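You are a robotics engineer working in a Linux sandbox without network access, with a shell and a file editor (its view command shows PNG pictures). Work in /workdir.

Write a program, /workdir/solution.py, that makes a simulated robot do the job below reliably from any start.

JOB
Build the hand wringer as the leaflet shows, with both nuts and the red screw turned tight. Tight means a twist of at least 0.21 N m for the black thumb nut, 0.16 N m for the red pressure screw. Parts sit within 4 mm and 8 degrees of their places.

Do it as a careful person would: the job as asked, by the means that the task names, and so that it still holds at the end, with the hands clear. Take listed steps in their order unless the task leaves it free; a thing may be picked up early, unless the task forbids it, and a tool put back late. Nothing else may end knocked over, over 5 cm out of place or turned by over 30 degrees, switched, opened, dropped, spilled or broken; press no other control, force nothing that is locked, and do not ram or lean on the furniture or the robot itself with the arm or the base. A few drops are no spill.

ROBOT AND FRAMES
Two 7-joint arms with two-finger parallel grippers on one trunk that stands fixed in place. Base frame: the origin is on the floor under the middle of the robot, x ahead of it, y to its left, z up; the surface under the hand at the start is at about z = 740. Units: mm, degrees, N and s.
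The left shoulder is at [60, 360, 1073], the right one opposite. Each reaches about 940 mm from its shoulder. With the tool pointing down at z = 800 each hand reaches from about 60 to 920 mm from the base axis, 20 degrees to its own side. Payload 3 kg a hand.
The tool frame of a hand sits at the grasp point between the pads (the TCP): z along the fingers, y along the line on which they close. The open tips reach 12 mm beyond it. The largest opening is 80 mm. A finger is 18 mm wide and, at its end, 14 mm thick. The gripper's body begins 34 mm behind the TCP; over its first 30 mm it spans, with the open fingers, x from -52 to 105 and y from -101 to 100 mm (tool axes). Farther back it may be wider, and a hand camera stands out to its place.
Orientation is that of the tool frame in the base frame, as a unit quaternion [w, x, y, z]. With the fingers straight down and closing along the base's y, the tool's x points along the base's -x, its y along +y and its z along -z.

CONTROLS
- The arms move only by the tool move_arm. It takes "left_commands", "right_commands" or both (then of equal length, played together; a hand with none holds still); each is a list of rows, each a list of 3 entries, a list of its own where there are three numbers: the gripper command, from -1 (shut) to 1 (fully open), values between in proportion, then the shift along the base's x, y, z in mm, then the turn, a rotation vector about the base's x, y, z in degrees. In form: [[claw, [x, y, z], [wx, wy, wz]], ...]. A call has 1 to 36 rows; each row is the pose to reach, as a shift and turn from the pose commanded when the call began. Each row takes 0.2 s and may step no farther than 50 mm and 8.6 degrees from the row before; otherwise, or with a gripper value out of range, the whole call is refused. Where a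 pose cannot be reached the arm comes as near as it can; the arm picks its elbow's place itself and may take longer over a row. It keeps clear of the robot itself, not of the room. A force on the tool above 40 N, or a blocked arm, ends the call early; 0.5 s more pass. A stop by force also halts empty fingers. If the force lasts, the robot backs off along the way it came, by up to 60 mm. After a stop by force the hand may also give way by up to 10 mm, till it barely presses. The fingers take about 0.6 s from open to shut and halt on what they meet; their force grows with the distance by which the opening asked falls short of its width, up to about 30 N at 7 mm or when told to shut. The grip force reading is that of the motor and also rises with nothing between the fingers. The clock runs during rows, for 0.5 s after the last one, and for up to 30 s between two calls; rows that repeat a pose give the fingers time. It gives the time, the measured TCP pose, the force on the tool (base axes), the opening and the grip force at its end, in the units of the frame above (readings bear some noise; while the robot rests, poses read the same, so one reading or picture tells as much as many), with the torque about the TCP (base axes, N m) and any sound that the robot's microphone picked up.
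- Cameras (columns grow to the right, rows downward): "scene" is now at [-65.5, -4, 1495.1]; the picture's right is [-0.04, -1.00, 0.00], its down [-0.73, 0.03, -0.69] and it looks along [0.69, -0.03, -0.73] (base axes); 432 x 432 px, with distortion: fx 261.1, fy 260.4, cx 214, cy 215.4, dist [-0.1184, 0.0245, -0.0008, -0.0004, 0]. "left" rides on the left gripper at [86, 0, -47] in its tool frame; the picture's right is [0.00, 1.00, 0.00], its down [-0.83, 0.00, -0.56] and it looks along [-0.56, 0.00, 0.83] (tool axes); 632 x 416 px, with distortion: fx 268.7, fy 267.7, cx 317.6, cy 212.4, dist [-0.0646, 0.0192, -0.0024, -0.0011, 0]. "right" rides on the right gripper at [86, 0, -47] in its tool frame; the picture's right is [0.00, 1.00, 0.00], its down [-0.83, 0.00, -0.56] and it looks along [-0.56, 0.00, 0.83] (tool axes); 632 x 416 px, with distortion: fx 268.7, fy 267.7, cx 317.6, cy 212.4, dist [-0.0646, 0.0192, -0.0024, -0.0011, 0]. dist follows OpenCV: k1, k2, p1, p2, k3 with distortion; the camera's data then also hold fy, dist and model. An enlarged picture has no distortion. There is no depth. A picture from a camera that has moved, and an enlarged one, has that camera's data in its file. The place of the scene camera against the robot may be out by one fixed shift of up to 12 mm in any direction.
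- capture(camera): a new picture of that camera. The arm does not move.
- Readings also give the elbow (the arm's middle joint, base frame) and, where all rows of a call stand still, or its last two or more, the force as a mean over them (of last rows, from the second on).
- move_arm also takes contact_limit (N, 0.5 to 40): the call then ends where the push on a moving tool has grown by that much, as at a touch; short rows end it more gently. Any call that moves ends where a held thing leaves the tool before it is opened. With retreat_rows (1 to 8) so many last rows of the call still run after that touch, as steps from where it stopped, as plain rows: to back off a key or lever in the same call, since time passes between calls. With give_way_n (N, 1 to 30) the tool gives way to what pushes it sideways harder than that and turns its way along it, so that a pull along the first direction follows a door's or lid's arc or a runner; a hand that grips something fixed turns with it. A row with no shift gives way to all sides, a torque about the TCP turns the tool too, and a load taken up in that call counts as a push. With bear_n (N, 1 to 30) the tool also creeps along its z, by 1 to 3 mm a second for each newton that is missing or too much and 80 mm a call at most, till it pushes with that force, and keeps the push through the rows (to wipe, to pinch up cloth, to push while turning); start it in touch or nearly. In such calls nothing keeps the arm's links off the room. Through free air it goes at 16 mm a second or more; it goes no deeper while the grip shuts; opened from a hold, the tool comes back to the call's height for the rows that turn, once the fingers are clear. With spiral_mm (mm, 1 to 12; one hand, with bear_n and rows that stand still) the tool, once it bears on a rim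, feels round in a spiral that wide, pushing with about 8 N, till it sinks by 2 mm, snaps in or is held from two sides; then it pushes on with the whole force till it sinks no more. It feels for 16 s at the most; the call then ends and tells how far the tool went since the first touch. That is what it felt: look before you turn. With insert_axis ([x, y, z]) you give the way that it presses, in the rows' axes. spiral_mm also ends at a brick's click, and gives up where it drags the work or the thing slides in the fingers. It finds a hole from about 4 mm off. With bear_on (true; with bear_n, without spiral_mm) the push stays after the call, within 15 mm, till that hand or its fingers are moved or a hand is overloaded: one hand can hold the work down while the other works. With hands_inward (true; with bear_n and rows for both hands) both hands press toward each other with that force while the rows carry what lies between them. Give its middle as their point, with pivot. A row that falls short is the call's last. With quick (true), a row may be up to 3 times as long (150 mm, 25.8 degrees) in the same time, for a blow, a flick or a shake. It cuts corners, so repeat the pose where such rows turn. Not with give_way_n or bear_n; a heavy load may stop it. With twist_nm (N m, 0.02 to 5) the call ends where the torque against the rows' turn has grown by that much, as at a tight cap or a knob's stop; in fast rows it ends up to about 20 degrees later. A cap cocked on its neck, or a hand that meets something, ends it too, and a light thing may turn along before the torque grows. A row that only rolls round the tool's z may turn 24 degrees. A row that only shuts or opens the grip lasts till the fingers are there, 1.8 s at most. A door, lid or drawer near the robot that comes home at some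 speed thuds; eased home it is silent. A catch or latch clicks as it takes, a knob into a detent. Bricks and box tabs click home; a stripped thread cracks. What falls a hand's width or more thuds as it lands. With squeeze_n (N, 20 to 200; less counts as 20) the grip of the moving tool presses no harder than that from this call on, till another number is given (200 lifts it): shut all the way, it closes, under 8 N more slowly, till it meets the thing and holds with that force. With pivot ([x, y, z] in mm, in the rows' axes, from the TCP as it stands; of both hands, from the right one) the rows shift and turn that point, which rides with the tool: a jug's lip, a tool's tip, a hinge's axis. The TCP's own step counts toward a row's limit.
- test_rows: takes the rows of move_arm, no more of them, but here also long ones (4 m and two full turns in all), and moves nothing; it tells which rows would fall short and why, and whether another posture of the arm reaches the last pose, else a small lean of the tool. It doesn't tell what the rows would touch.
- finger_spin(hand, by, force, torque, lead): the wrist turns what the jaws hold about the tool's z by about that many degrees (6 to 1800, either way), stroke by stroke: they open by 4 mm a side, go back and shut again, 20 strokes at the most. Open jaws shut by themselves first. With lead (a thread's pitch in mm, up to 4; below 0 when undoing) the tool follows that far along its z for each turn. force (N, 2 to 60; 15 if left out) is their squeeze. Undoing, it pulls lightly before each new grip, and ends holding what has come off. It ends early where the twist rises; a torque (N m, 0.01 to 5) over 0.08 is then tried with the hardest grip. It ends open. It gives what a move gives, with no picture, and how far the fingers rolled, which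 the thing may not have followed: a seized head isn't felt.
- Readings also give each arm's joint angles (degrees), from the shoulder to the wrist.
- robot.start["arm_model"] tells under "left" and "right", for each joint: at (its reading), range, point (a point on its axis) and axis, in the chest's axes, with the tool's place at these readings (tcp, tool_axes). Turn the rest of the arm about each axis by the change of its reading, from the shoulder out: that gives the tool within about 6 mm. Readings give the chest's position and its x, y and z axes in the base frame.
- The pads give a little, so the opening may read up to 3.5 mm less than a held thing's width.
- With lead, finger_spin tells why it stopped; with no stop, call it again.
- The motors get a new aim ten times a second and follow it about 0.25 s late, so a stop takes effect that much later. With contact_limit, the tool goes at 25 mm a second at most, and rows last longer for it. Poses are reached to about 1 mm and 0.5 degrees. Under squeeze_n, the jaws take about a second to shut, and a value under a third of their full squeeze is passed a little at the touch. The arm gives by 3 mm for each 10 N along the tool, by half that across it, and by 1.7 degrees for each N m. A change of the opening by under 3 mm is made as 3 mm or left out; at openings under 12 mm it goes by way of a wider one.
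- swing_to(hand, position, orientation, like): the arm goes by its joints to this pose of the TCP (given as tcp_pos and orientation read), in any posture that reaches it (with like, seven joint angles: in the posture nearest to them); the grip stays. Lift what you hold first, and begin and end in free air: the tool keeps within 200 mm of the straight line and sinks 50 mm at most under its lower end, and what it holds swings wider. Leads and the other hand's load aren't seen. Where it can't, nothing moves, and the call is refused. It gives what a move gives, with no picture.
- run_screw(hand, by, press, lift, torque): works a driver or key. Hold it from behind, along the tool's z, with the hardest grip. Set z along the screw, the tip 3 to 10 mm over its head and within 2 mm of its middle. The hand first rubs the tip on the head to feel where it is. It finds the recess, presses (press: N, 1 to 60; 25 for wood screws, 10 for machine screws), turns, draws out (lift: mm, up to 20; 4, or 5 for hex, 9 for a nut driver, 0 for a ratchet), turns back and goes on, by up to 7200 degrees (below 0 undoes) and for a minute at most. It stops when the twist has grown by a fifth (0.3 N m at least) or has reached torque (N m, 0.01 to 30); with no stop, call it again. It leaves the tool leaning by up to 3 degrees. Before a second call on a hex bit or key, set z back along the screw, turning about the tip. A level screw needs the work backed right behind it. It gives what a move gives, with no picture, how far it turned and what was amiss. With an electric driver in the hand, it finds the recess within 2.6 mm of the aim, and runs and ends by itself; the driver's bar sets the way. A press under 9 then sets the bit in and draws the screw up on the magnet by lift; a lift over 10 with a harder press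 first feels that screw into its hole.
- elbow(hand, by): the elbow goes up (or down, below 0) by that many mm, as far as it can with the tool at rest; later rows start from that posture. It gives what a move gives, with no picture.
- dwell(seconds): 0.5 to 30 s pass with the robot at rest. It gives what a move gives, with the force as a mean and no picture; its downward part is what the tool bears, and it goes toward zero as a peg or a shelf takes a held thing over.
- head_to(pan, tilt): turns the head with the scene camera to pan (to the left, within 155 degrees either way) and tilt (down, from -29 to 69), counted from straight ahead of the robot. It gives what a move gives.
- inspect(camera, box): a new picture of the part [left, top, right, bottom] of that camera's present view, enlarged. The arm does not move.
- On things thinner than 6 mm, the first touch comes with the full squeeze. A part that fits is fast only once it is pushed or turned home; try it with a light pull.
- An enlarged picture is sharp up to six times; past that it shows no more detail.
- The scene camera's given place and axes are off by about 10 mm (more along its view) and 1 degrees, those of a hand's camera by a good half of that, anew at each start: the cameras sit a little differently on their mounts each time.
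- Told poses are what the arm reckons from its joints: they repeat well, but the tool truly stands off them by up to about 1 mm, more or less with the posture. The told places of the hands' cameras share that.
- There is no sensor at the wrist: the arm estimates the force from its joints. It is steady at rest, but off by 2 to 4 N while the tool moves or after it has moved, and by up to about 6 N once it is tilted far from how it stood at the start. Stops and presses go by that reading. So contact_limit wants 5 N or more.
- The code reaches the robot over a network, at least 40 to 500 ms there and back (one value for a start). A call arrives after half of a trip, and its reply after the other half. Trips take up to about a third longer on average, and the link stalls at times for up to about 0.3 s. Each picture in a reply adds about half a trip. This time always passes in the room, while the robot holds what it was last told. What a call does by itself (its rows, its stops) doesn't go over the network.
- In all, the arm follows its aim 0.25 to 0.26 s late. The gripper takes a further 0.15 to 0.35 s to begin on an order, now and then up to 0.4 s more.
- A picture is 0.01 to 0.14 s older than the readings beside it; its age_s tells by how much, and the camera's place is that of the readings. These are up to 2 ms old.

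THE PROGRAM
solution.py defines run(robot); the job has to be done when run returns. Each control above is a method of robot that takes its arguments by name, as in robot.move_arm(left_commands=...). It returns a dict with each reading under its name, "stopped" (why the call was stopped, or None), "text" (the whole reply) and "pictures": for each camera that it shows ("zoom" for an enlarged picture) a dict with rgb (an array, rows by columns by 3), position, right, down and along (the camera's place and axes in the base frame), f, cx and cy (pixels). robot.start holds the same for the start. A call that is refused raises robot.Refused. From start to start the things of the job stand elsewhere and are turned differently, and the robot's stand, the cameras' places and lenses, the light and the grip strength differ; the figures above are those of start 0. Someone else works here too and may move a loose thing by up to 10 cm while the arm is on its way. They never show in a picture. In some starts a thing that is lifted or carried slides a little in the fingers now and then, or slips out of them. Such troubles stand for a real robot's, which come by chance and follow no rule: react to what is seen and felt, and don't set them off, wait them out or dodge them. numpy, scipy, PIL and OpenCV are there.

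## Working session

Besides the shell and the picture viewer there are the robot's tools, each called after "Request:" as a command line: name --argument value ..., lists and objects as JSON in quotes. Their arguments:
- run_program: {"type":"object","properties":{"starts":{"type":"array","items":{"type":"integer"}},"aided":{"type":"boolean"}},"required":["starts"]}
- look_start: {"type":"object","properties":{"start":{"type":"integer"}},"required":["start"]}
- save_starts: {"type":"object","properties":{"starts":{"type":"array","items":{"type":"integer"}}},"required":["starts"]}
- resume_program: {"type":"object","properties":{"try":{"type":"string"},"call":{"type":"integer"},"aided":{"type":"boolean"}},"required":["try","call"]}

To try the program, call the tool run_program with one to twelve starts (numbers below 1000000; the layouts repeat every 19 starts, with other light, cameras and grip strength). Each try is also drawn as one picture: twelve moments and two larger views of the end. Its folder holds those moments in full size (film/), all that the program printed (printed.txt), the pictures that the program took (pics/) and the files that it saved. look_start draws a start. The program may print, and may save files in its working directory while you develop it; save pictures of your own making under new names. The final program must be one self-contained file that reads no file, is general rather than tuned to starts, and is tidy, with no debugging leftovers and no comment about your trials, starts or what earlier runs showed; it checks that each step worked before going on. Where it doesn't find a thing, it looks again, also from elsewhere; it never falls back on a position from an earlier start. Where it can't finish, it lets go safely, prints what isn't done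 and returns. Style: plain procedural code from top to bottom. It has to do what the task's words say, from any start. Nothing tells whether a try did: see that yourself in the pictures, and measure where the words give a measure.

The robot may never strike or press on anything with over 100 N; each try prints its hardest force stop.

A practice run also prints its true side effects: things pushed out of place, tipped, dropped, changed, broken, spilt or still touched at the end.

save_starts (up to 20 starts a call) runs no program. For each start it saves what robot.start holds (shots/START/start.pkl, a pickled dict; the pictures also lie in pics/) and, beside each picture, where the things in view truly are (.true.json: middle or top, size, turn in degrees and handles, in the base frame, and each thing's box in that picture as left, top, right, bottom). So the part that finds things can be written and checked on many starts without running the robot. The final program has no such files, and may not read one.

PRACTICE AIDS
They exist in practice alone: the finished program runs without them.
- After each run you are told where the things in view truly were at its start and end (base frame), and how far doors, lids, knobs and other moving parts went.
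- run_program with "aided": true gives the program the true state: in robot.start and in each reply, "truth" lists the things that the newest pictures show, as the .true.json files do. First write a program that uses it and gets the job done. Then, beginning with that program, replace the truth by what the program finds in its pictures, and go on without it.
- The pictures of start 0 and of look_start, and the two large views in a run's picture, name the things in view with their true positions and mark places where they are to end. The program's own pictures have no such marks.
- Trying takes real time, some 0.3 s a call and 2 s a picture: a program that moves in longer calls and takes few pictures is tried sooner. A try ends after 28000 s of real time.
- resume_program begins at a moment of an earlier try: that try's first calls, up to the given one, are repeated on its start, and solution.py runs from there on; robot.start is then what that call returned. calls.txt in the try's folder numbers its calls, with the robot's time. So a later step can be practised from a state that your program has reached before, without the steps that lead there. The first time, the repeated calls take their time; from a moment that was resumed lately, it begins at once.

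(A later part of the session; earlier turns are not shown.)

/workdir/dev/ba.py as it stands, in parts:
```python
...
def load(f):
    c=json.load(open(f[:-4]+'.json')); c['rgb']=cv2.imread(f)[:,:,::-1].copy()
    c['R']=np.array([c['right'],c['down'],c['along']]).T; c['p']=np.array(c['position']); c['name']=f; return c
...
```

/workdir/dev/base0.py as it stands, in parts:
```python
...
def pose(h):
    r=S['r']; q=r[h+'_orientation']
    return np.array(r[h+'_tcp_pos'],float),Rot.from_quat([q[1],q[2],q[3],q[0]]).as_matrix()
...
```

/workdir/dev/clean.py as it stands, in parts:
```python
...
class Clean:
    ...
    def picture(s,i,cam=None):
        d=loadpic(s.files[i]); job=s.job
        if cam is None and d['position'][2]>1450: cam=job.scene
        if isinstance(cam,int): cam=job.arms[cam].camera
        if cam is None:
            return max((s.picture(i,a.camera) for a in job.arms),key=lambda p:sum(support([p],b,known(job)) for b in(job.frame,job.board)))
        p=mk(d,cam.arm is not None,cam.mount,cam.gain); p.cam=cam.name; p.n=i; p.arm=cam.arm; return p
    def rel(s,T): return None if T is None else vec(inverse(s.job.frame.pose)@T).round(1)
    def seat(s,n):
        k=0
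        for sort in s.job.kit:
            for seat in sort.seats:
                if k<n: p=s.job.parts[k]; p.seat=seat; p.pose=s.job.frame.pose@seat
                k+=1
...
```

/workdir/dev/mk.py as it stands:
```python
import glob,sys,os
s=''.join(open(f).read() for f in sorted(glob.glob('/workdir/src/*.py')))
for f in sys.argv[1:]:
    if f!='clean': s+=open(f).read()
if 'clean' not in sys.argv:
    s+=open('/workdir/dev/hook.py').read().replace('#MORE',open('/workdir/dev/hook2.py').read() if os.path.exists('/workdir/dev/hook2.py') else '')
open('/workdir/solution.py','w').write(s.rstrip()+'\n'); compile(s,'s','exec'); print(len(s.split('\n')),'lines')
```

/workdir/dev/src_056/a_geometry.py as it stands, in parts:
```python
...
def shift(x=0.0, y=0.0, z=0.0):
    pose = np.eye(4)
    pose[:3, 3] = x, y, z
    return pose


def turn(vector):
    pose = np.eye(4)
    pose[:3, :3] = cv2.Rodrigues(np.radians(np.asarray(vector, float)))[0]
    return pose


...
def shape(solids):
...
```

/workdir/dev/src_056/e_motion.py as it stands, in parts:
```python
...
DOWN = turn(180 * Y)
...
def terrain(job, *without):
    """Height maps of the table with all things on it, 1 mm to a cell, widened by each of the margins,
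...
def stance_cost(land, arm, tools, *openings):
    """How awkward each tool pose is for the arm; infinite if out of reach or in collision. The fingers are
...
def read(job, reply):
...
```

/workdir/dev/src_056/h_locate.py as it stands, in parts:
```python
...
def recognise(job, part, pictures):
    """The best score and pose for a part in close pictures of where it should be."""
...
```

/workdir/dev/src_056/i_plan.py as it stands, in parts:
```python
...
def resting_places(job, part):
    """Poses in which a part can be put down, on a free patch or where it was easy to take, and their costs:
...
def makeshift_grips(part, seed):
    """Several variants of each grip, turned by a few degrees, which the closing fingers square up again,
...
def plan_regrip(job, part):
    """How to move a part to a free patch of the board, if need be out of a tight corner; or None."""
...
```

View /workdir/runs/056_start530/film.png

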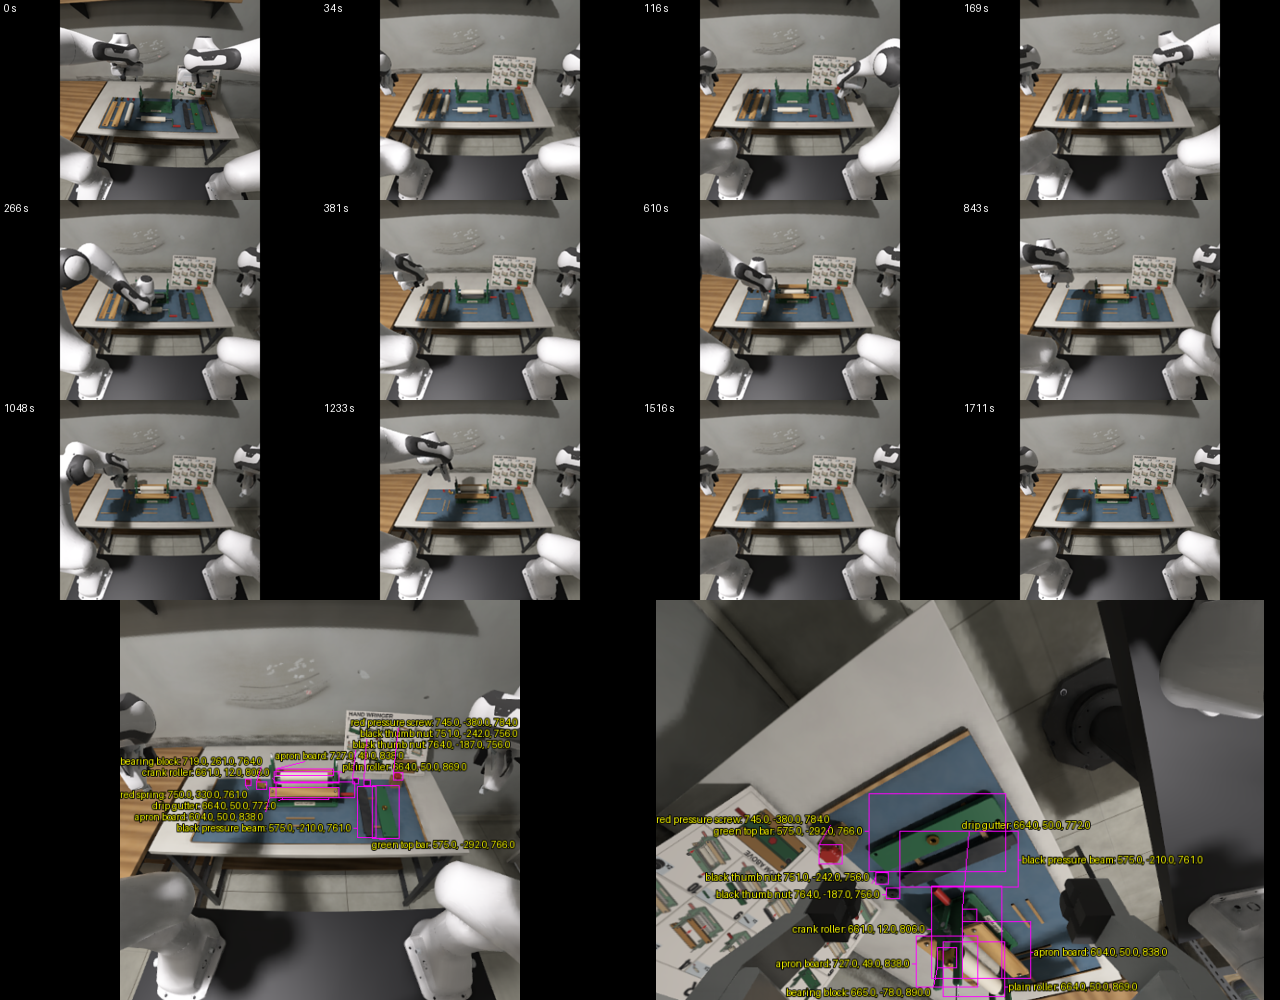

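View /workdir/runs/056_start523/film.png

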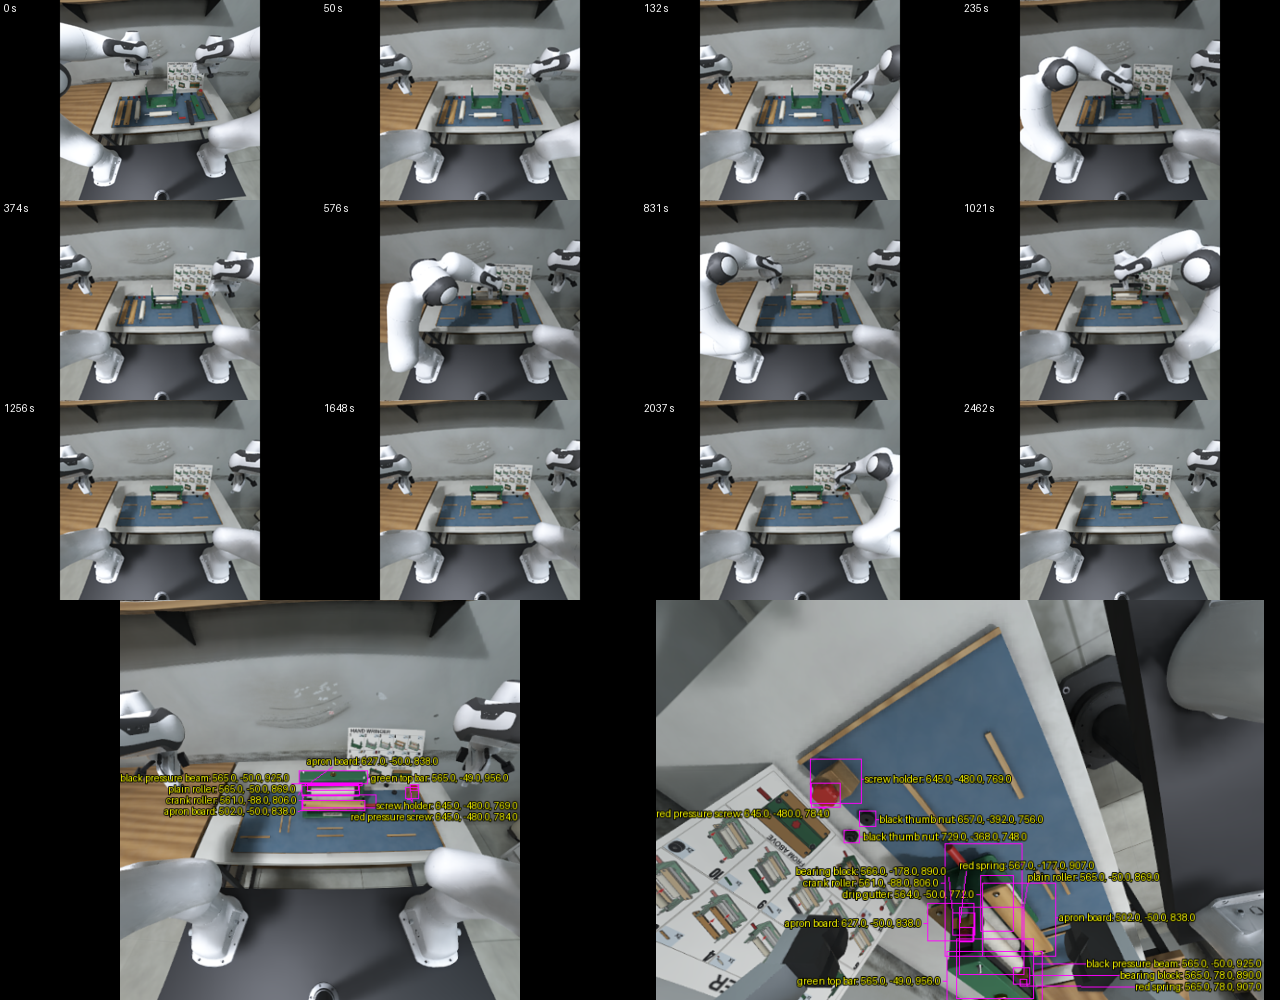

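```bash
cd /workdir; ls runs/056_start530; cat dev/resc.py; cat dev/last.py; for s in 530 523; do echo == $s; awk '{print $2,$4}' runs/056_start$s/calls.txt | awk '{c=substr($2,1,1); if($2=="inspect")c="i"; if($2=="move_arm")c="M"; if (NR%50==1) printf "\n%d(%s) ",NR,$1; printf "%s",c}'; echo; done
```

```text
calls.txt
film
film.png
pics
printed.txt
solution.py
# resc.py run nseated lost nkinds [extra.py]: solution.py that goes on from a clean run
exec(open('/workdir/dev/clean.py').read())
r=Clean(sys.argv[1]); job=r.job; homes=[None if p.pose is None else [p.pose@s for s in p.alike] for p in job.parts]; r.seat(int(sys.argv[2])); lost=int(sys.argv[3])
def plain(x):
    if isinstance(x,np.ndarray): return 'np.array(%r)'%x.tolist()
    if isinstance(x,dict): return '{'+','.join('%r:%s'%(k,plain(v)) for k,v in x.items())+'}'
    if isinstance(x,(list,tuple)): return '['+','.join(map(plain,x))+']'
    return repr(x.item() if isinstance(x,np.generic) else x)
sn=dict(poses=[b.pose for b in job.bodies],seats=[p.seat for p in job.parts],leaf=job.leaflet.shape.high[1],cams=[(c.mount,c.gain) for c in r.cams()],lost=lost,homes=homes[lost])
open('/tmp/res.py','w').write('''
_sn=%s
_su=set_up
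def set_up(robot):
    st=dict(robot.dwell(seconds=0.5)); st['pictures']={c:robot.capture(camera=c)['pictures'][c] for c in('scene','left','right')}
    robot.f.seek(0); robot.f.truncate(); robot.dump('start',{},st); _J['n']=0
    job=_su(Record(start=st)); job.robot=robot; job.scene.place=camera_pose(st['pictures']['scene'])
    job.arms[0].usual_joints=[8.1,4.8,4.1,106.8,-0.4,68.4,12.4]; job.arms[1].usual_joints=[1.3,-4.4,1.9,120.7,0.2,63.7,3.1]
    return job
def get_to_know(job):
    sn=_sn
    for b,p in zip(job.bodies,sn['poses']): b.pose=p
    for b,p in zip(job.parts,sn['seats']): b.seat=p
    job.leaflet.shape=leaflet_shape(sn['leaf'])
    if sn['lost']>=0: job.parts[sn['lost']].pose=None; job.parts[sn['lost']].homes=sn['homes']
    for c,v in zip((job.scene,job.arms[0].camera,job.arms[1].camera),sn['cams']): c.mount,c.gain=v
    for k in job.kit: k.seats=k.seats[sum(p.seat is not None for p in job.parts if p.name==k.name):]
    job.kit=[k for k in job.kit if k.seats][:%s]
'''%(plain(sn),sys.argv[4]))
os.system('python3 /workdir/dev/mk.py /tmp/res.py '+' '.join(sys.argv[5:]))
# last.py run n [skip]: montage of the last n pictures
import sys,glob,json,cv2,numpy as np
fs=sorted(glob.glob('/workdir/runs/%s/pics/*.png'%sys.argv[1]),key=lambda f:int(f.split('/')[-1].split('_')[0]))
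n=int(sys.argv[2]); k=int(sys.argv[3]) if len(sys.argv)>3 else 0
fs=fs[len(fs)-n-k:len(fs)-k]
ims=[]
for f in fs:
    im=cv2.resize(cv2.imread(f),(260,171)); c=json.load(open(f[:-4]+'.json'))
    cv2.putText(im,f.split('/')[-1].split('_')[0]+' '+str(np.round(c['position']).astype(int).tolist()),(2,12),0,0.4,(0,255,255),1); ims.append(im)
while len(ims)%6: ims.append(ims[0]*0)
cv2.imwrite('/tmp/a.png',np.vstack([np.hstack(ims[i:i+6]) for i in range(0,len(ims),6)]))
== 530

1(2.7) MMhciMiMiMiMiMiMiMeMiMiMiMiMiMiMiMiMeMeiiiMiMiMMei
51(120.2) iMiMiMMiMMeMiMiMiMeMeiMiMiMiMiMiMiMMMMMeMiiMiiMiiM
101(227.1) iiMiiMMiMeiMMiiMiMMeiMeMeiMMMMeiiMiiMiiMiiMMMiiMii
151(298.5) MiiMMMiiMMiMiMiMiMMeMiMeMiMMMMMMMiMMeMiiMMiMiMiMMM
201(404.2) MMeMiiMiiMiiMiiMMiiMMiMeiMiiMiMiMeiMMMMMMiMeiMiMiM
251(486.0) eMeiMiMiMeMiMiMiMeMiMiMeiMeiMMeiiMMiMiMMMiMMMMMiiM
301(634.6) iiMiiMiiMMMiiMiiMiiMMiiMMiMiMiiMeiMiMeiMMMMiMiMiMi
351(709.0) MeMeiMiMiMeMiMeiMeiMMMMMiiMiiMiiMiiMiiMiiMMiMeiMMi
401(802.8) iMeiMeiMiMMMMMMiMiMiMiMeMeiMiMiMeMeiMeiiMeiMiiMeiM
451(923.0) iMMiMiMiMeMeiMiMiMeMiMeiiMiMiMiMiMMeiiMeiMiMiMeiMM
501(1042.8) eiiMiMiMiMiMMeiiMeiMiMiMeiMMeiMeiMiMiMeMeiMiMiMeMe
551(1159.6) iMeiiMeiMiMiMiMMeiiMeiMiMiMiMMeiiMeiMiMiMeiMMeiiMe
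601(1259.9) iMiMiMeiMMeiMeiMiMiMeMeiMiMiMeMeiMeiiMeiMiMiMeiMMe
651(1369.2) iiMeiMiMiMeiMMeiiMeiMiMiMeiMMeiiMeiMiMiMeiMMeiMiMi
701(1482.8) MiMMeiMiMiMeMeiMeiiMiMiMiMiMMeiiMeiMiMiMeiMMeiiMei
751(1596.0) MiMiMeiMMeiiMiMiMiMiMMeiMiMiMiMMeiMiMiMeMeiMeiMMe
== 523

1(2.9) MMhciMiMiMiMiMiMiMeMiMiMeiMiMiMeiMiMiMeMeiiiMiMiMM
51(127.6) iMiMMMMMMiiMiiMiiMMiMiMiiMiMMiMeMeiMMMMeiiMiiMiiMi
101(225.5) iMMMiiMiiMiiMMMiiMMiMeMiMeiMiMiMMiMMMMMMMiMMMiiMMe
151(323.2) MiMiMMiMMMMMMiMiMiMeiMeMeiMiMiMMiMiMMiMMMMMMiiMiiM
201(439.5) iiMiiMMiiMMiMiMeiiMeiMeiMeiMMMMMMiiMiiMiiMiiMMiiMM
251(514.7) iMiMiiMiMeiMeMiMMMMMeiiMiiMiiMiiMMMiiMiiMiiMMiiMii
301(589.3) MiiMiiMMiiMMiMeiMeiiMeiMMeiMMeiMMMMMiiMiiMiiMiiMii
351(672.3) MMiMeiMMiiMeiMeiMiMMMMMiiMiiMiiMiiMMiiMiiMMiMiMMii
401(764.0) MiMeiMMiMMMMMiiMiiMiiMMiMeiMiiMiMMeiMMiiMeiMiMiMei
451(868.4) MeiMeiMeMeiMiMiMMiMeiMMMiMMMMMiiMiiMiiMiiMiiMMiMiM
501(971.7) MiiMeMeiMiMMMiMMMMMeiiMiiMiiMiiMMiiMiiMiiMMiiMMiMi
551(1050.7) MiiMiMeiMeiMMMMMiiMiiMiiMMiMiMiiMeMiMiMiMeMiMMeiMe
601(1157.7) MiMMMMMiMeMeiMiMiMeMiMiMeiMMeMiMiiMeMiMiMiMeMMiMMe
651(1292.5) MiiMMeMiMiMiMeMMiMeiMeMeiMiMiMMeiMeiMiMMMiMeiiMiMM
701(1451.0) MiiMMeMiMiiMMeiMeiMiMeMeMiMMeMsMMiiMMeMiMiMiMeMMiM
751(1624.5) eiMeMeiMiMiMMeiMiMiMMeMiMeiiMiMMMiiMMeMiMiiMMiMMeM
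801(1801.1) sMMiiMeMiMMeiMMeiMeiMiMMeiMiMiMMeMiMiiMeiMMMiiMMeM
851(1980.0) iMeiiMeMeiMeiMiMeMeMiMMeMiiMMiMMeiMeMeiMiMiMMeiMiM
901(2144.9) iMMeMiMiiMeiMMMiiMMeMeiMeiMiMeMMiMeiiMeMiMiMiMeMeM
951(2305.1) iMeiiMeMiMeiMiMeMeMiMeiMeMeiMiMiMeMeiMiMiMMeMiMiMe
1001(2461.8) M
```

```bash
cd /workdir && cat dev/clean.py; cat src/h_locate.py; python3 dev/last.py 056_start530 36 0
```

```text
# replays the survey of a clean run from its pictures alone
exec(open('/workdir/dev/snap.py').read())
class Clean:
    def __init__(s,name,fresh=False):
        s.d='/workdir/runs/'+name
        s.files={int(os.path.basename(f).split('_')[0]):f for f in glob.glob(s.d+'/pics/*zoom.png')}; s.ids=sorted(s.files)
        def raw(f):
            c=json.load(open(f[:-4]+'.json')); c['rgb']=cv2.imread(f)[:,:,::-1].copy(); return c
        st={'pictures':{c:raw(s.d+'/pics/000_%s.png'%c) for c in('scene','left','right')}}
        for a in('left','right'):
            T=camera_pose(st['pictures'][a])@inverse(CAMT)
            st.update({a+'_tcp_pos':T[:3,3],a+'_orientation':np.roll(Rotation.from_matrix(T[:3,:3]).as_quat(),1),a+'_opening':80,a+'_moment':[0]*3,a+'_joint angles':[0]*7,a+'_elbow':[0]*3})
        job=s.job=set_up(Record(start=st))
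        cache='/tmp/clean_%s.pkl'%name
        if os.path.exists(cache) and not fresh:
            sn=pickle.load(open(cache,'rb'))
            for b,p in zip(job.bodies,sn['poses']): b.pose=p
            job.leaflet.shape=leaflet_shape(sn['leaf'])
            for c,v in zip(s.cams(),sn['cams']): c.mount,c.gain=v
            return
        q=list(s.ids); G=globals(); keep={k:G[k] for k in('photograph','travel','slide','turn_head')}
        G.update(photograph=lambda job,cam,*a:s.picture(q.pop(0),cam),travel=lambda *a:True,slide=lambda *a:True,turn_head=lambda *a:None)
        get_to_know(job); G.update(keep)
        pickle.dump(dict(poses=[b.pose for b in job.bodies],leaf=job.leaflet.shape.high[1],cams=[(c.mount,c.gain) for c in s.cams()]),open(cache,'wb'))
    def cams(s): return s.job.scene,s.job.arms[0].camera,s.job.arms[1].camera
    def picture(s,i,cam=None):
        d=loadpic(s.files[i]); job=s.job
        if cam is None and d['position'][2]>1450: cam=job.scene
        if isinstance(cam,int): cam=job.arms[cam].camera
        if cam is None:
            return max((s.picture(i,a.camera) for a in job.arms),key=lambda p:sum(support([p],b,known(job)) for b in(job.frame,job.board)))
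        p=mk(d,cam.arm is not None,cam.mount,cam.gain); p.cam=cam.name; p.n=i; p.arm=cam.arm; return p
    def rel(s,T): return None if T is None else vec(inverse(s.job.frame.pose)@T).round(1)
    def seat(s,n):
        k=0
        for sort in s.job.kit:
            for seat in sort.seats:
                if k<n: p=s.job.parts[k]; p.seat=seat; p.pose=s.job.frame.pose@seat
                k+=1
if sys.argv[0].endswith('clean.py'):
    for n in sys.argv[1:]:
        t=time.time(); r=Clean(n,True); print(n,vec(r.job.frame.pose),round(time.time()-t))
        for p in r.job.parts: print('  ',p.name,r.rel(p.pose))
# ---------------------------------------------------------------- finding a part again

def best_view(job, part, pictures):
    """The arm and the tool pose that show a part best, from another side than the pictures do."""
    land, bodies, points, target = terrain(job), [part] + known(job, part), probes(part)[::3], middle(part)
    near = 170 + norm(part.shape.high - part.shape.low) / 3
    best = np.inf, None, None
    for arm in [picture.arm for picture in pictures[:1]] or job.arms:
        tools = np.array([viewpoint(arm, target, distance, heading * arm.side, slant) for distance, heading, slant
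                          in product((near, near + 70), range(-180, 61, 20), (10, 28, 45, 60))])
        costs = stance_cost(land, arm, shift(z=-25) @ tools, 80)
        for tool, cost in zip(tools[np.isfinite(costs)], costs[np.isfinite(costs)]):
            eye = apply(tool, arm.camera.place[:3, 3])
            hidden = (cast(eye, unit(points - eye), bodies + hand_bodies(tool, 80)).owner != 0).mean()
            effort = norm(tool[:3, 3] - arm.tool[:3, 3]) / 500 + norm(turn_vector(tool @ inverse(arm.tool))) / 250
            repeat = sum(max(0, 60 - angle(target - eye, picture.pose[:3, 2])) for picture in pictures)
            cost = cost / 2 + 8 * hidden + norm(target - eye) / 70 + effort + repeat / 8
            if cost < best[0]:
                best = cost, arm, tool
    return best[1:]


def wringer(job):
    return [job.frame] + [part for part in job.parts if part.seat is not None]


def follow_frame(job):
    """Checks whether a push has shifted the frame, and if so finds it again with all that is in it."""
    trial, sliding = Record(shape=job.frame.shape, pose=job.frame.pose), (8, 8, 0.01, 0.01, 0.01, 3)
    picture = photograph(job, job.scene, corners(job.frame), 40)
    fit([picture], [trial], known(job, job.frame), [freedom([trial], sliding)], (12, 8, 5, 3, 2))
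    if np.abs(corners(trial) - corners(job.frame)).max() > 3.3:
        pictures = survey_frame(job, job.arms[0])
        fit(pictures, wringer(job), known(job), [freedom(wringer(job), sliding, job.frame.pose)], (20, 12, 8, 5, 3, 2))


def rescore(pictures, part, others, score, pose):
    """Scores a pose again, allowing that the pictures disagree with each other by a fraction of a mm."""
    pictures, trial = [Record(**vars(picture)) for picture in pictures], Record(shape=part.shape, pose=pose)
    fit(pictures, [trial], others, [freedom([picture], (0.4, 0.02)) for picture in pictures], (3, 2, 1.5))
    return max(score, rating(pictures, part, others, trial)), pose


def recognise(job, part, pictures):
    """The best score and pose for a part in close pictures of where it should be."""
    others = known(job, part)
    score, pose = refine(pictures, part, others, part.pose, NEAR)
    if score < 0.65 + 0.1 * part.small:
        floor = max(corners(part)[:, 2].min(), job.board.pose[2, 3])
        higher = [refine(pictures, part, others, shift(z=z) @ part.pose, NEAR) for z in np.arange(8, part.drop + 9, 8)]
        pose = best_of([(score + 0.1, pose), search(pictures, part, others, middle(part), 30, floor), *higher])[1]
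    score, pose = rescore(pictures, part, others, *refine(pictures, part, others, pose, NEAR[2:]))
    if part.small:
        level = refine(pictures, part, others, settled(part, pose), NEAR[1:], level=True)
        level_score, level_pose = rescore(pictures, part, others, *level)
        if level_score > score - 0.12:
            return max(score, level_score), level_pose
    return score, pose


def add_view(job, body, pictures):
    """Adds to the pictures of a body one from a new side. At the wringer, the picture is lined up with that."""
    arm, tool = best_view(job, body, pictures)
    if arm is not None and travel(job, arm, tool):
        picture = photograph(job, arm.camera, corners(body), 25)
        picture.arm = arm
        if np.all(np.abs(apply(inverse(job.frame.pose), middle(body))) < job.frame.shape.high + 30):
            fit([picture], wringer(job), known(job), [freedom([picture], (0.7, 0.02))], (4, 2.5, 1.5))
        pictures.append(picture)


def look_closely(job, part):
    """Looks from two sides, if need be from three, at where a part should be; tells whether it is there."""
    pictures = []
    for _ in range(3):
        add_view(job, part, pictures)
        if len(pictures) > 1:
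            score, pose = recognise(job, part, pictures)
            if score > SURE + 0.1 * (len(pictures) < 3):
                part.pose = pose
                part.overturned = not part.small and part.axis is None and (
                    pose[2, 2] < -0.5 or pose[2, 2] > 0.5 and part.hollow and looks_smooth(pictures, part))
                return True
    return False


def find_crank(job, roller):
    """Looks from two sides or more which way the crank of the seated roller points; tells whether it was seen."""
    seat, others, pictures = job.frame.pose @ roller.seat, known(job, roller), []
    crank = Record(shape=shape(roller.shape.solids[-2:]), spread=(0.5, 2, 0.3, 0.2, 8, 0.2), small=False)
    sweep = Record(shape=shape([box((-55, 55), (-215, -150), (-64, 0), ROOM)]), pose=seat)
    for _ in range(4):
        add_view(job, sweep, pictures)
        if len(pictures) > 1:
            score, pose = best_of(refine(pictures, crank, others, seat @ turn(a * Y), NEAR) for a in range(-99, 100, 9))
            if score > SURE:
                roller.pose = pose
                return True
    return False


def confirm(job, part, pose):
    """Tells whether a part is seen at a pose; if it is not, its place counts as unknown."""
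    part.pose = pose
    if pose is not None and not look_closely(job, part):
        part.pose = None
    return part.pose is not None


def look_on_board(job, part):
    """Goes over the board again, checking all loose things; tells whether the part turned up."""
    pictures = job.overview = [picture for arm in job.arms for picture in survey_board(job, arm)]
    for loose in job.parts:
        if loose.seat is None and loose.pose is not None:
            score, pose = refine(pictures, loose, known(job, loose), loose.pose, NEAR)
            loose.pose = pose if score > SURE else None
    take_stock(job, pictures)
    return confirm(job, part, part.pose)


def look_on_frame(job, part):
    """Searches the wringer level by level, and for a long part all that it might lean on as well; tells whether
    the part turned up."""
    pictures, centre = [picture for arm in job.arms for picture in survey_frame(job, arm)], job.frame.pose[:3, 3]
    floors = centre[2] + np.array([11, 94, 135, 175, 205])
    results = [search(pictures, part, known(job), centre, 160, floor) for floor in floors]
    if not part.small:
        results.append(search_aslant(job.overview + pictures, part, known(job)))
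    score, pose = best_of(results)
    return score > SURE and confirm(job, part, pose)


def look_on_table(job, part):
    """Searches the table patch by patch, from the part's first place outwards; tells whether it turned up."""
    form = shape([box((-120, 120), (-120, 120), (0, 15), ROOM)])
    patches = [Record(shape=form, pose=job.frame.pose @ shift(x, y))
               for x, y in product((-150, 80, 300), range(-500, 501, 250))]
    start = np.mean([job.frame.pose] + part.homes[:1], axis=0)
    for patch in sorted(patches, key=lambda patch: norm(middle(patch) - start[:3, 3])):
        pictures = []
        for _ in range(2):
            add_view(job, patch, pictures)
        if pictures:
            score, pose = search(pictures, part, known(job), middle(patch), 140, patch.pose[2, 3])
            if score > SURE - 0.1 and confirm(job, part, pose):
                return True
    return False


def look_afresh(job, part):
    """Searches the board anew, in case the part or what seems to be in its way has been mistaken."""
    pose, part.pose = part.pose, None
    if not look_on_board(job, part):
        part.pose = pose


def locate(job, part):
    """Finds a part: where it was left, or else by ever wider searches."""
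    follow_frame(job)
    if confirm(job, part, part.pose):
        return
    for _ in range(2):
        if look_on_board(job, part) or look_on_frame(job, part) or look_on_table(job, part):
            return
    raise Unfinished(f'the {part.name} is nowhere to be seen')
```

View /tmp/a.png

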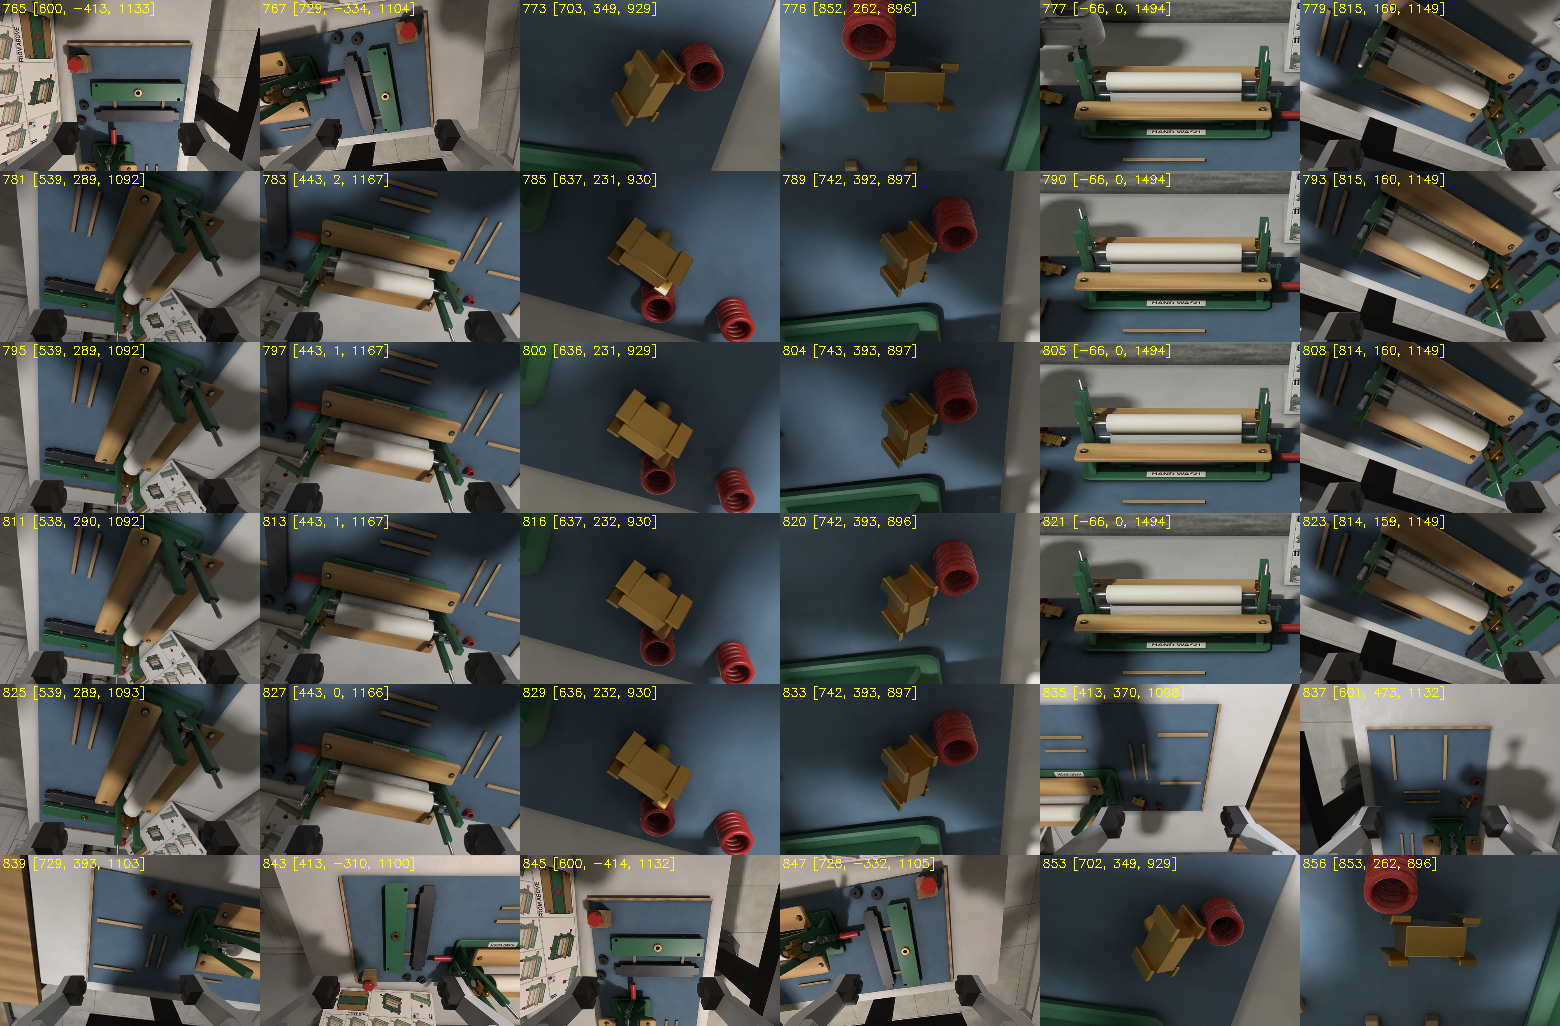

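```bash
cd /workdir && export OMP_NUM_THREADS=1 && python3 dev/mk.py && (python3 dev/clean.py 056_start530 > /tmp/c530.txt 2>&1 & python3 dev/clean.py 056_start523 > /tmp/c523.txt 2>&1; wait); cat /tmp/c530.txt /tmp/c523.txt; python3 dev/last.py 056_start523 48 30
```

```text
2049 lines
056_start530 [665.51  49.91 748.01  -0.04  -0.03  -0.03] 116
   drip gutter [ -89.2 -433.    -1.2   -0.7    0.7  -90.2]
   crank roller [-149.9   15.5   21.8   -0.2   78.1   -0.1]
   apron board [-95.4 313.9   6.6  -0.1  -0.1  90. ]
   apron board [-95.5 395.9   6.6  -0.1  -0.2  89.9]
   plain roller [-89.8 224.7  21.2  -0.1  -0.1  90. ]
   bearing block [ 85.4 338.5   0.3  -0.2  -2.3   0.1]
   bearing block [ 85.4 400.1   0.3   4.1  -1.9  -0.2]
   red spring [ 84.9 278.8  -0.4   0.8   0.6  89. ]
   red spring [ 84.3 223.8   0.5  -1.4   1.7 -49.1]
   pressure beam [ -89.9 -258.     4.1   -0.     0.1   90. ]
   top bar [ -90.2 -340.3    5.2    0.2    0.1   89.9]
   thumb nut [  86.  -289.8   -1.8    0.8    1.9  -88.9]
   thumb nut [  99.5 -235.4   -1.7   -1.4    0.3   89.4]
   pressure screw [  80.9 -433.5    1.6   -4.5    3.    89. ]
   screw holder [  80.1 -428.6   -1.    -1.1    0.2  179.6]
056_start523 [564.53 -49.72 746.79   0.04   0.13  -0.01] 113
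   drip gutter [ -91.  -433.2    0.6    0.1   -0.2  -89.9]
   crank roller [-150.    15.4   21.4   -0.1   78.7   -0. ]
   apron board [-95.6 395.7   7.1  -0.1  -0.2  90. ]
   apron board [-95.7 313.7   7.5  -0.3  -0.2  90. ]
   plain roller [-90.1 225.   21.9  -0.    0.   89.9]
   bearing block [ 85.5 338.7   0.6  -0.8  -2.9  -0.3]
   bearing block [  87.4  428.1    1.8   -0.4   19.9 -166.1]
   red spring [ 84.3 278.8   0.9   0.3   0.7  -1.2]
   red spring [  84.3  224.     0.9   -0.8    0.9 -133.2]
   pressure beam [-142.8 -256.2    6.3    0.2    0.3   83.9]
   top bar [ -90.3 -340.4    5.7    0.    -0.    90. ]
   thumb nut [  91.7 -340.5   -0.7    0.8    1.    -0.9]
   thumb nut [  90.  -232.    -0.3   -0.4   -1.2  -91.1]
   pressure screw [  78.2 -430.9    2.    -0.5    3.1   88.9]
   screw holder [  79.6 -428.5   -0.2    0.3    0.4   90. ]
```

View /tmp/a.png

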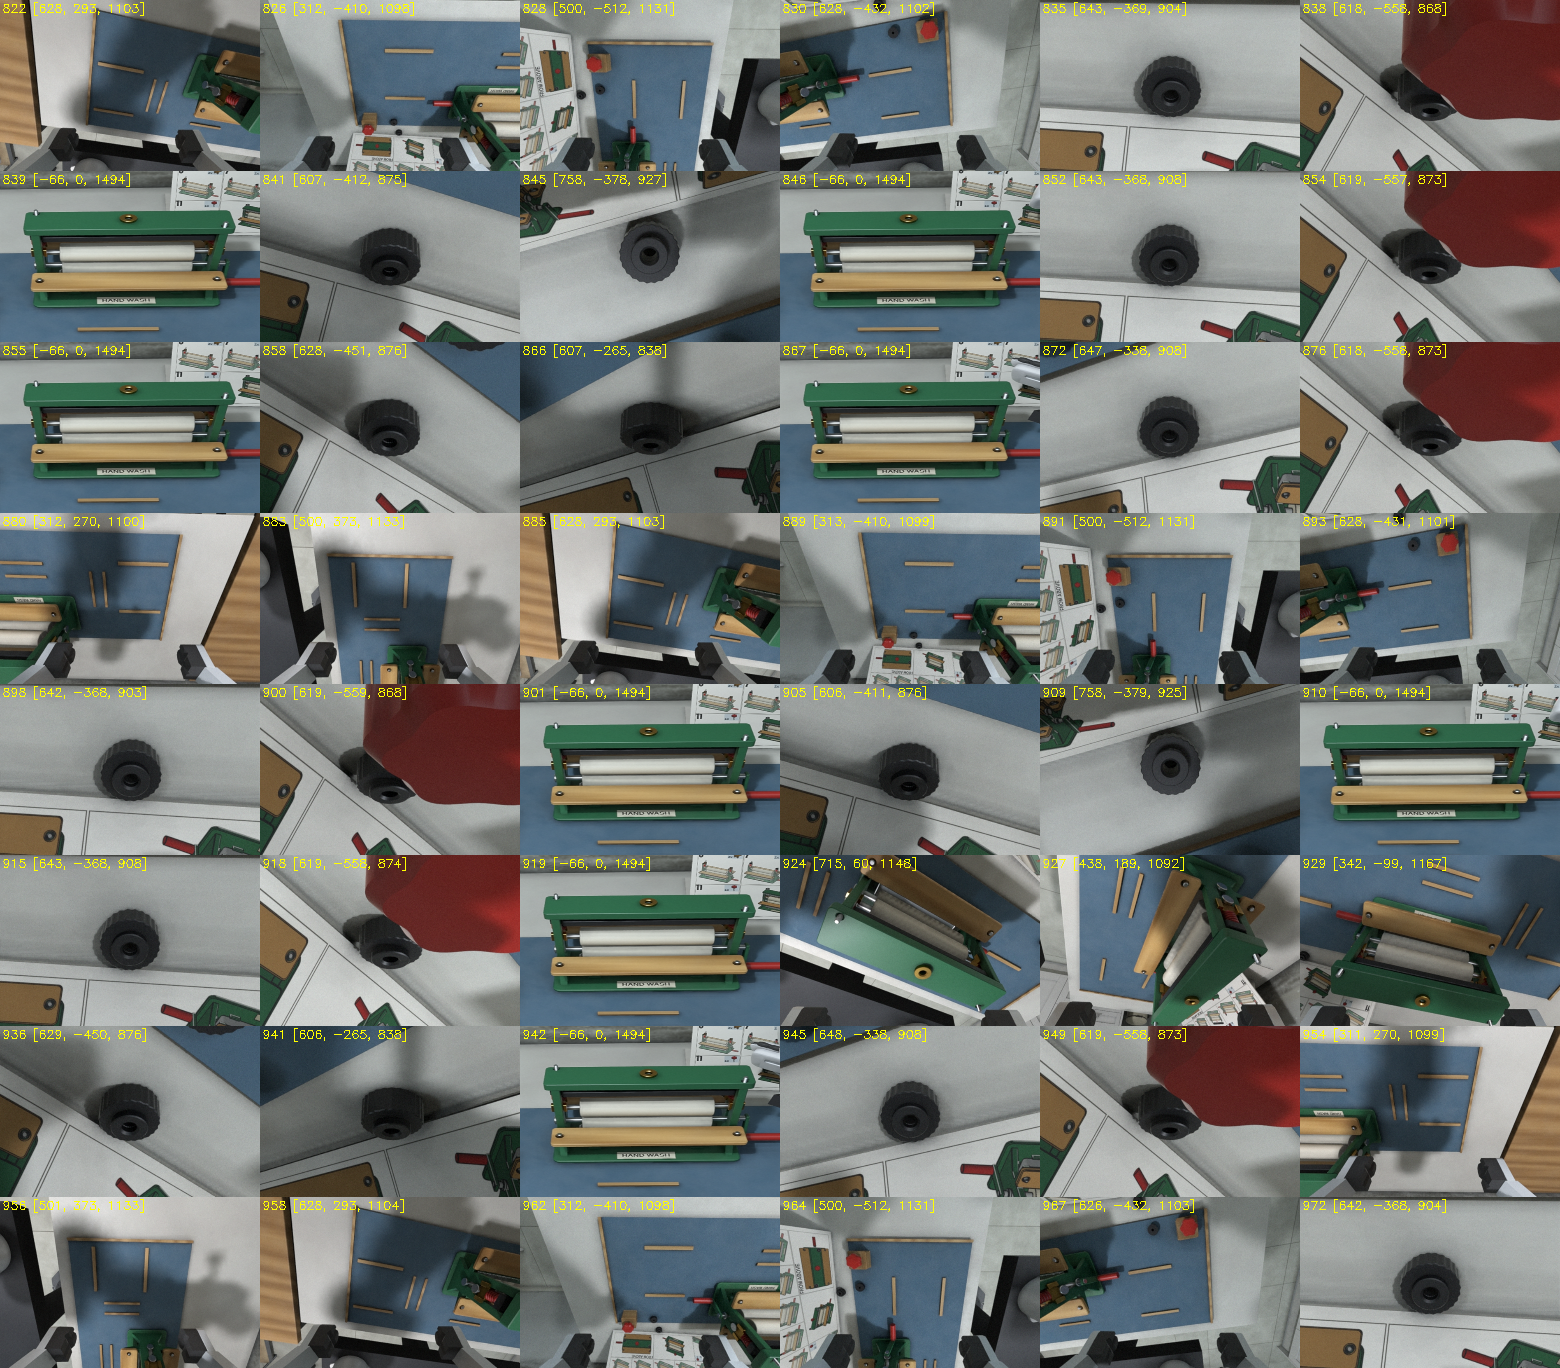

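```bash
cd /workdir && export OMP_NUM_THREADS=1 && cat > /tmp/cases.py <<'E'
exec(open('/workdir/dev/clean.py').read())
def case(name):
    r=Clean(name); job=r.job
    if '530' in name:
        r.seat(6); part=job.parts[6]; ids=(785,789); guess=job.frame.pose@shift(54,211,30)@turn(84*Z)@turn(180*X); cam=0
    else:
        r.seat(11); part=job.parts[12]; ids=(841,845); guess=job.frame.pose@shift(164,-318,6)@turn(180*X); cam=1
    part.homes=[part.pose@s for s in part.alike]
    part.pose=guess
    f='/tmp/pose_%s.npy'%name
    if os.path.exists(f): part.pose=np.load(f)
    else:
        pics=[r.picture(i,cam) for i in ids]
        sc,part.pose=recognise(job,part,pics); np.save(f,part.pose); print('score',sc)
    return r,job,part
E
cat > /tmp/t5.py <<'E'
exec(open('/tmp/cases.py').read())
r,job,part=case(sys.argv[1])
print(part.name,r.rel(part.pose),'leaflet',r.rel(job.leaflet.pose),job.leaflet.shape.high)
land=terrain(job,part)
goals,costs=resting_places(job,part); keep=costs<=costs.min()+100; goals=goals[keep]; costs=costs[keep]
for label_,holds in (('plain',part.grips),('make',makeshift_grips(part,0))):
  picks = np.array([part.pose @ same @ grip.start for grip in holds for same in part.alike])
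  openings = np.repeat([(grip.opening, grip.width) for grip in holds], len(part.alike), axis=0)
  for arm in job.arms:
    c=stance_cost(land, arm, picks, *openings.T).reshape(len(holds), -1).min(1)
    ok=np.flatnonzero(np.isfinite(c)); print(label_,arm.name,len(ok),'of',len(holds))
    for k in ok[np.argsort(c[ok])][:6]:
        g=holds[k]; s=stance_cost(land,arm,goals@g.pose,g.width+14)
        print('  ',c[k].round(1),vec(g.pose@DOWN).round(1),g.width,g.opening,'goals',np.isfinite(s).sum())
t=time.time(); m=plan_regrip(job,part); print(m and (m.cost,m.arm.name,vec(m.grip.pose@DOWN).round(1),r.rel(m.goal)),time.time()-t)
E
python3 /tmp/t5.py 056_start530 > /tmp/o1 2>&1 & python3 /tmp/t5.py 056_start523 > /tmp/o2 2>&1; wait; cat /tmp/o1 /tmp/o2
```

```text
score 0.7664325651563665
bearing block [  61.8  207.2   27.9 -111.5  -93.    16.1] leaflet [ 164.1 -394.8   -9.    -0.     0.    -4. ] [200. 235. 268.]
plain left 0 of 786
plain right 0 of 786
make left 0 of 3144
make right 0 of 3144
None 3.558990001678467
score 0.894745294936366
thumb nut [ 164.4 -317.6    7.   179.8    6.2    0.2] leaflet [ 181. -295.   -9.    0.    0.   -4.] [200. 235. 268.]
plain left 0 of 560
plain right 0 of 560
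make left 0 of 2240
make right 4 of 2240
   2.7 [  2.1   0.   -2.    0.  160.9   0. ] 27.5 41.5 goals 0
   5.1 [  3.4   0.   -2.3   0.  160.8   0. ] 27.5 41.5 goals 0
   5.3 [  3.4   0.   -2.3   0.  160.4   0. ] 27.5 59.5 goals 0
   6.2 [  3.4   0.   -4.8   0.  154.3   0. ] 27.5 35.5 goals 0
None 19.929929971694946
```

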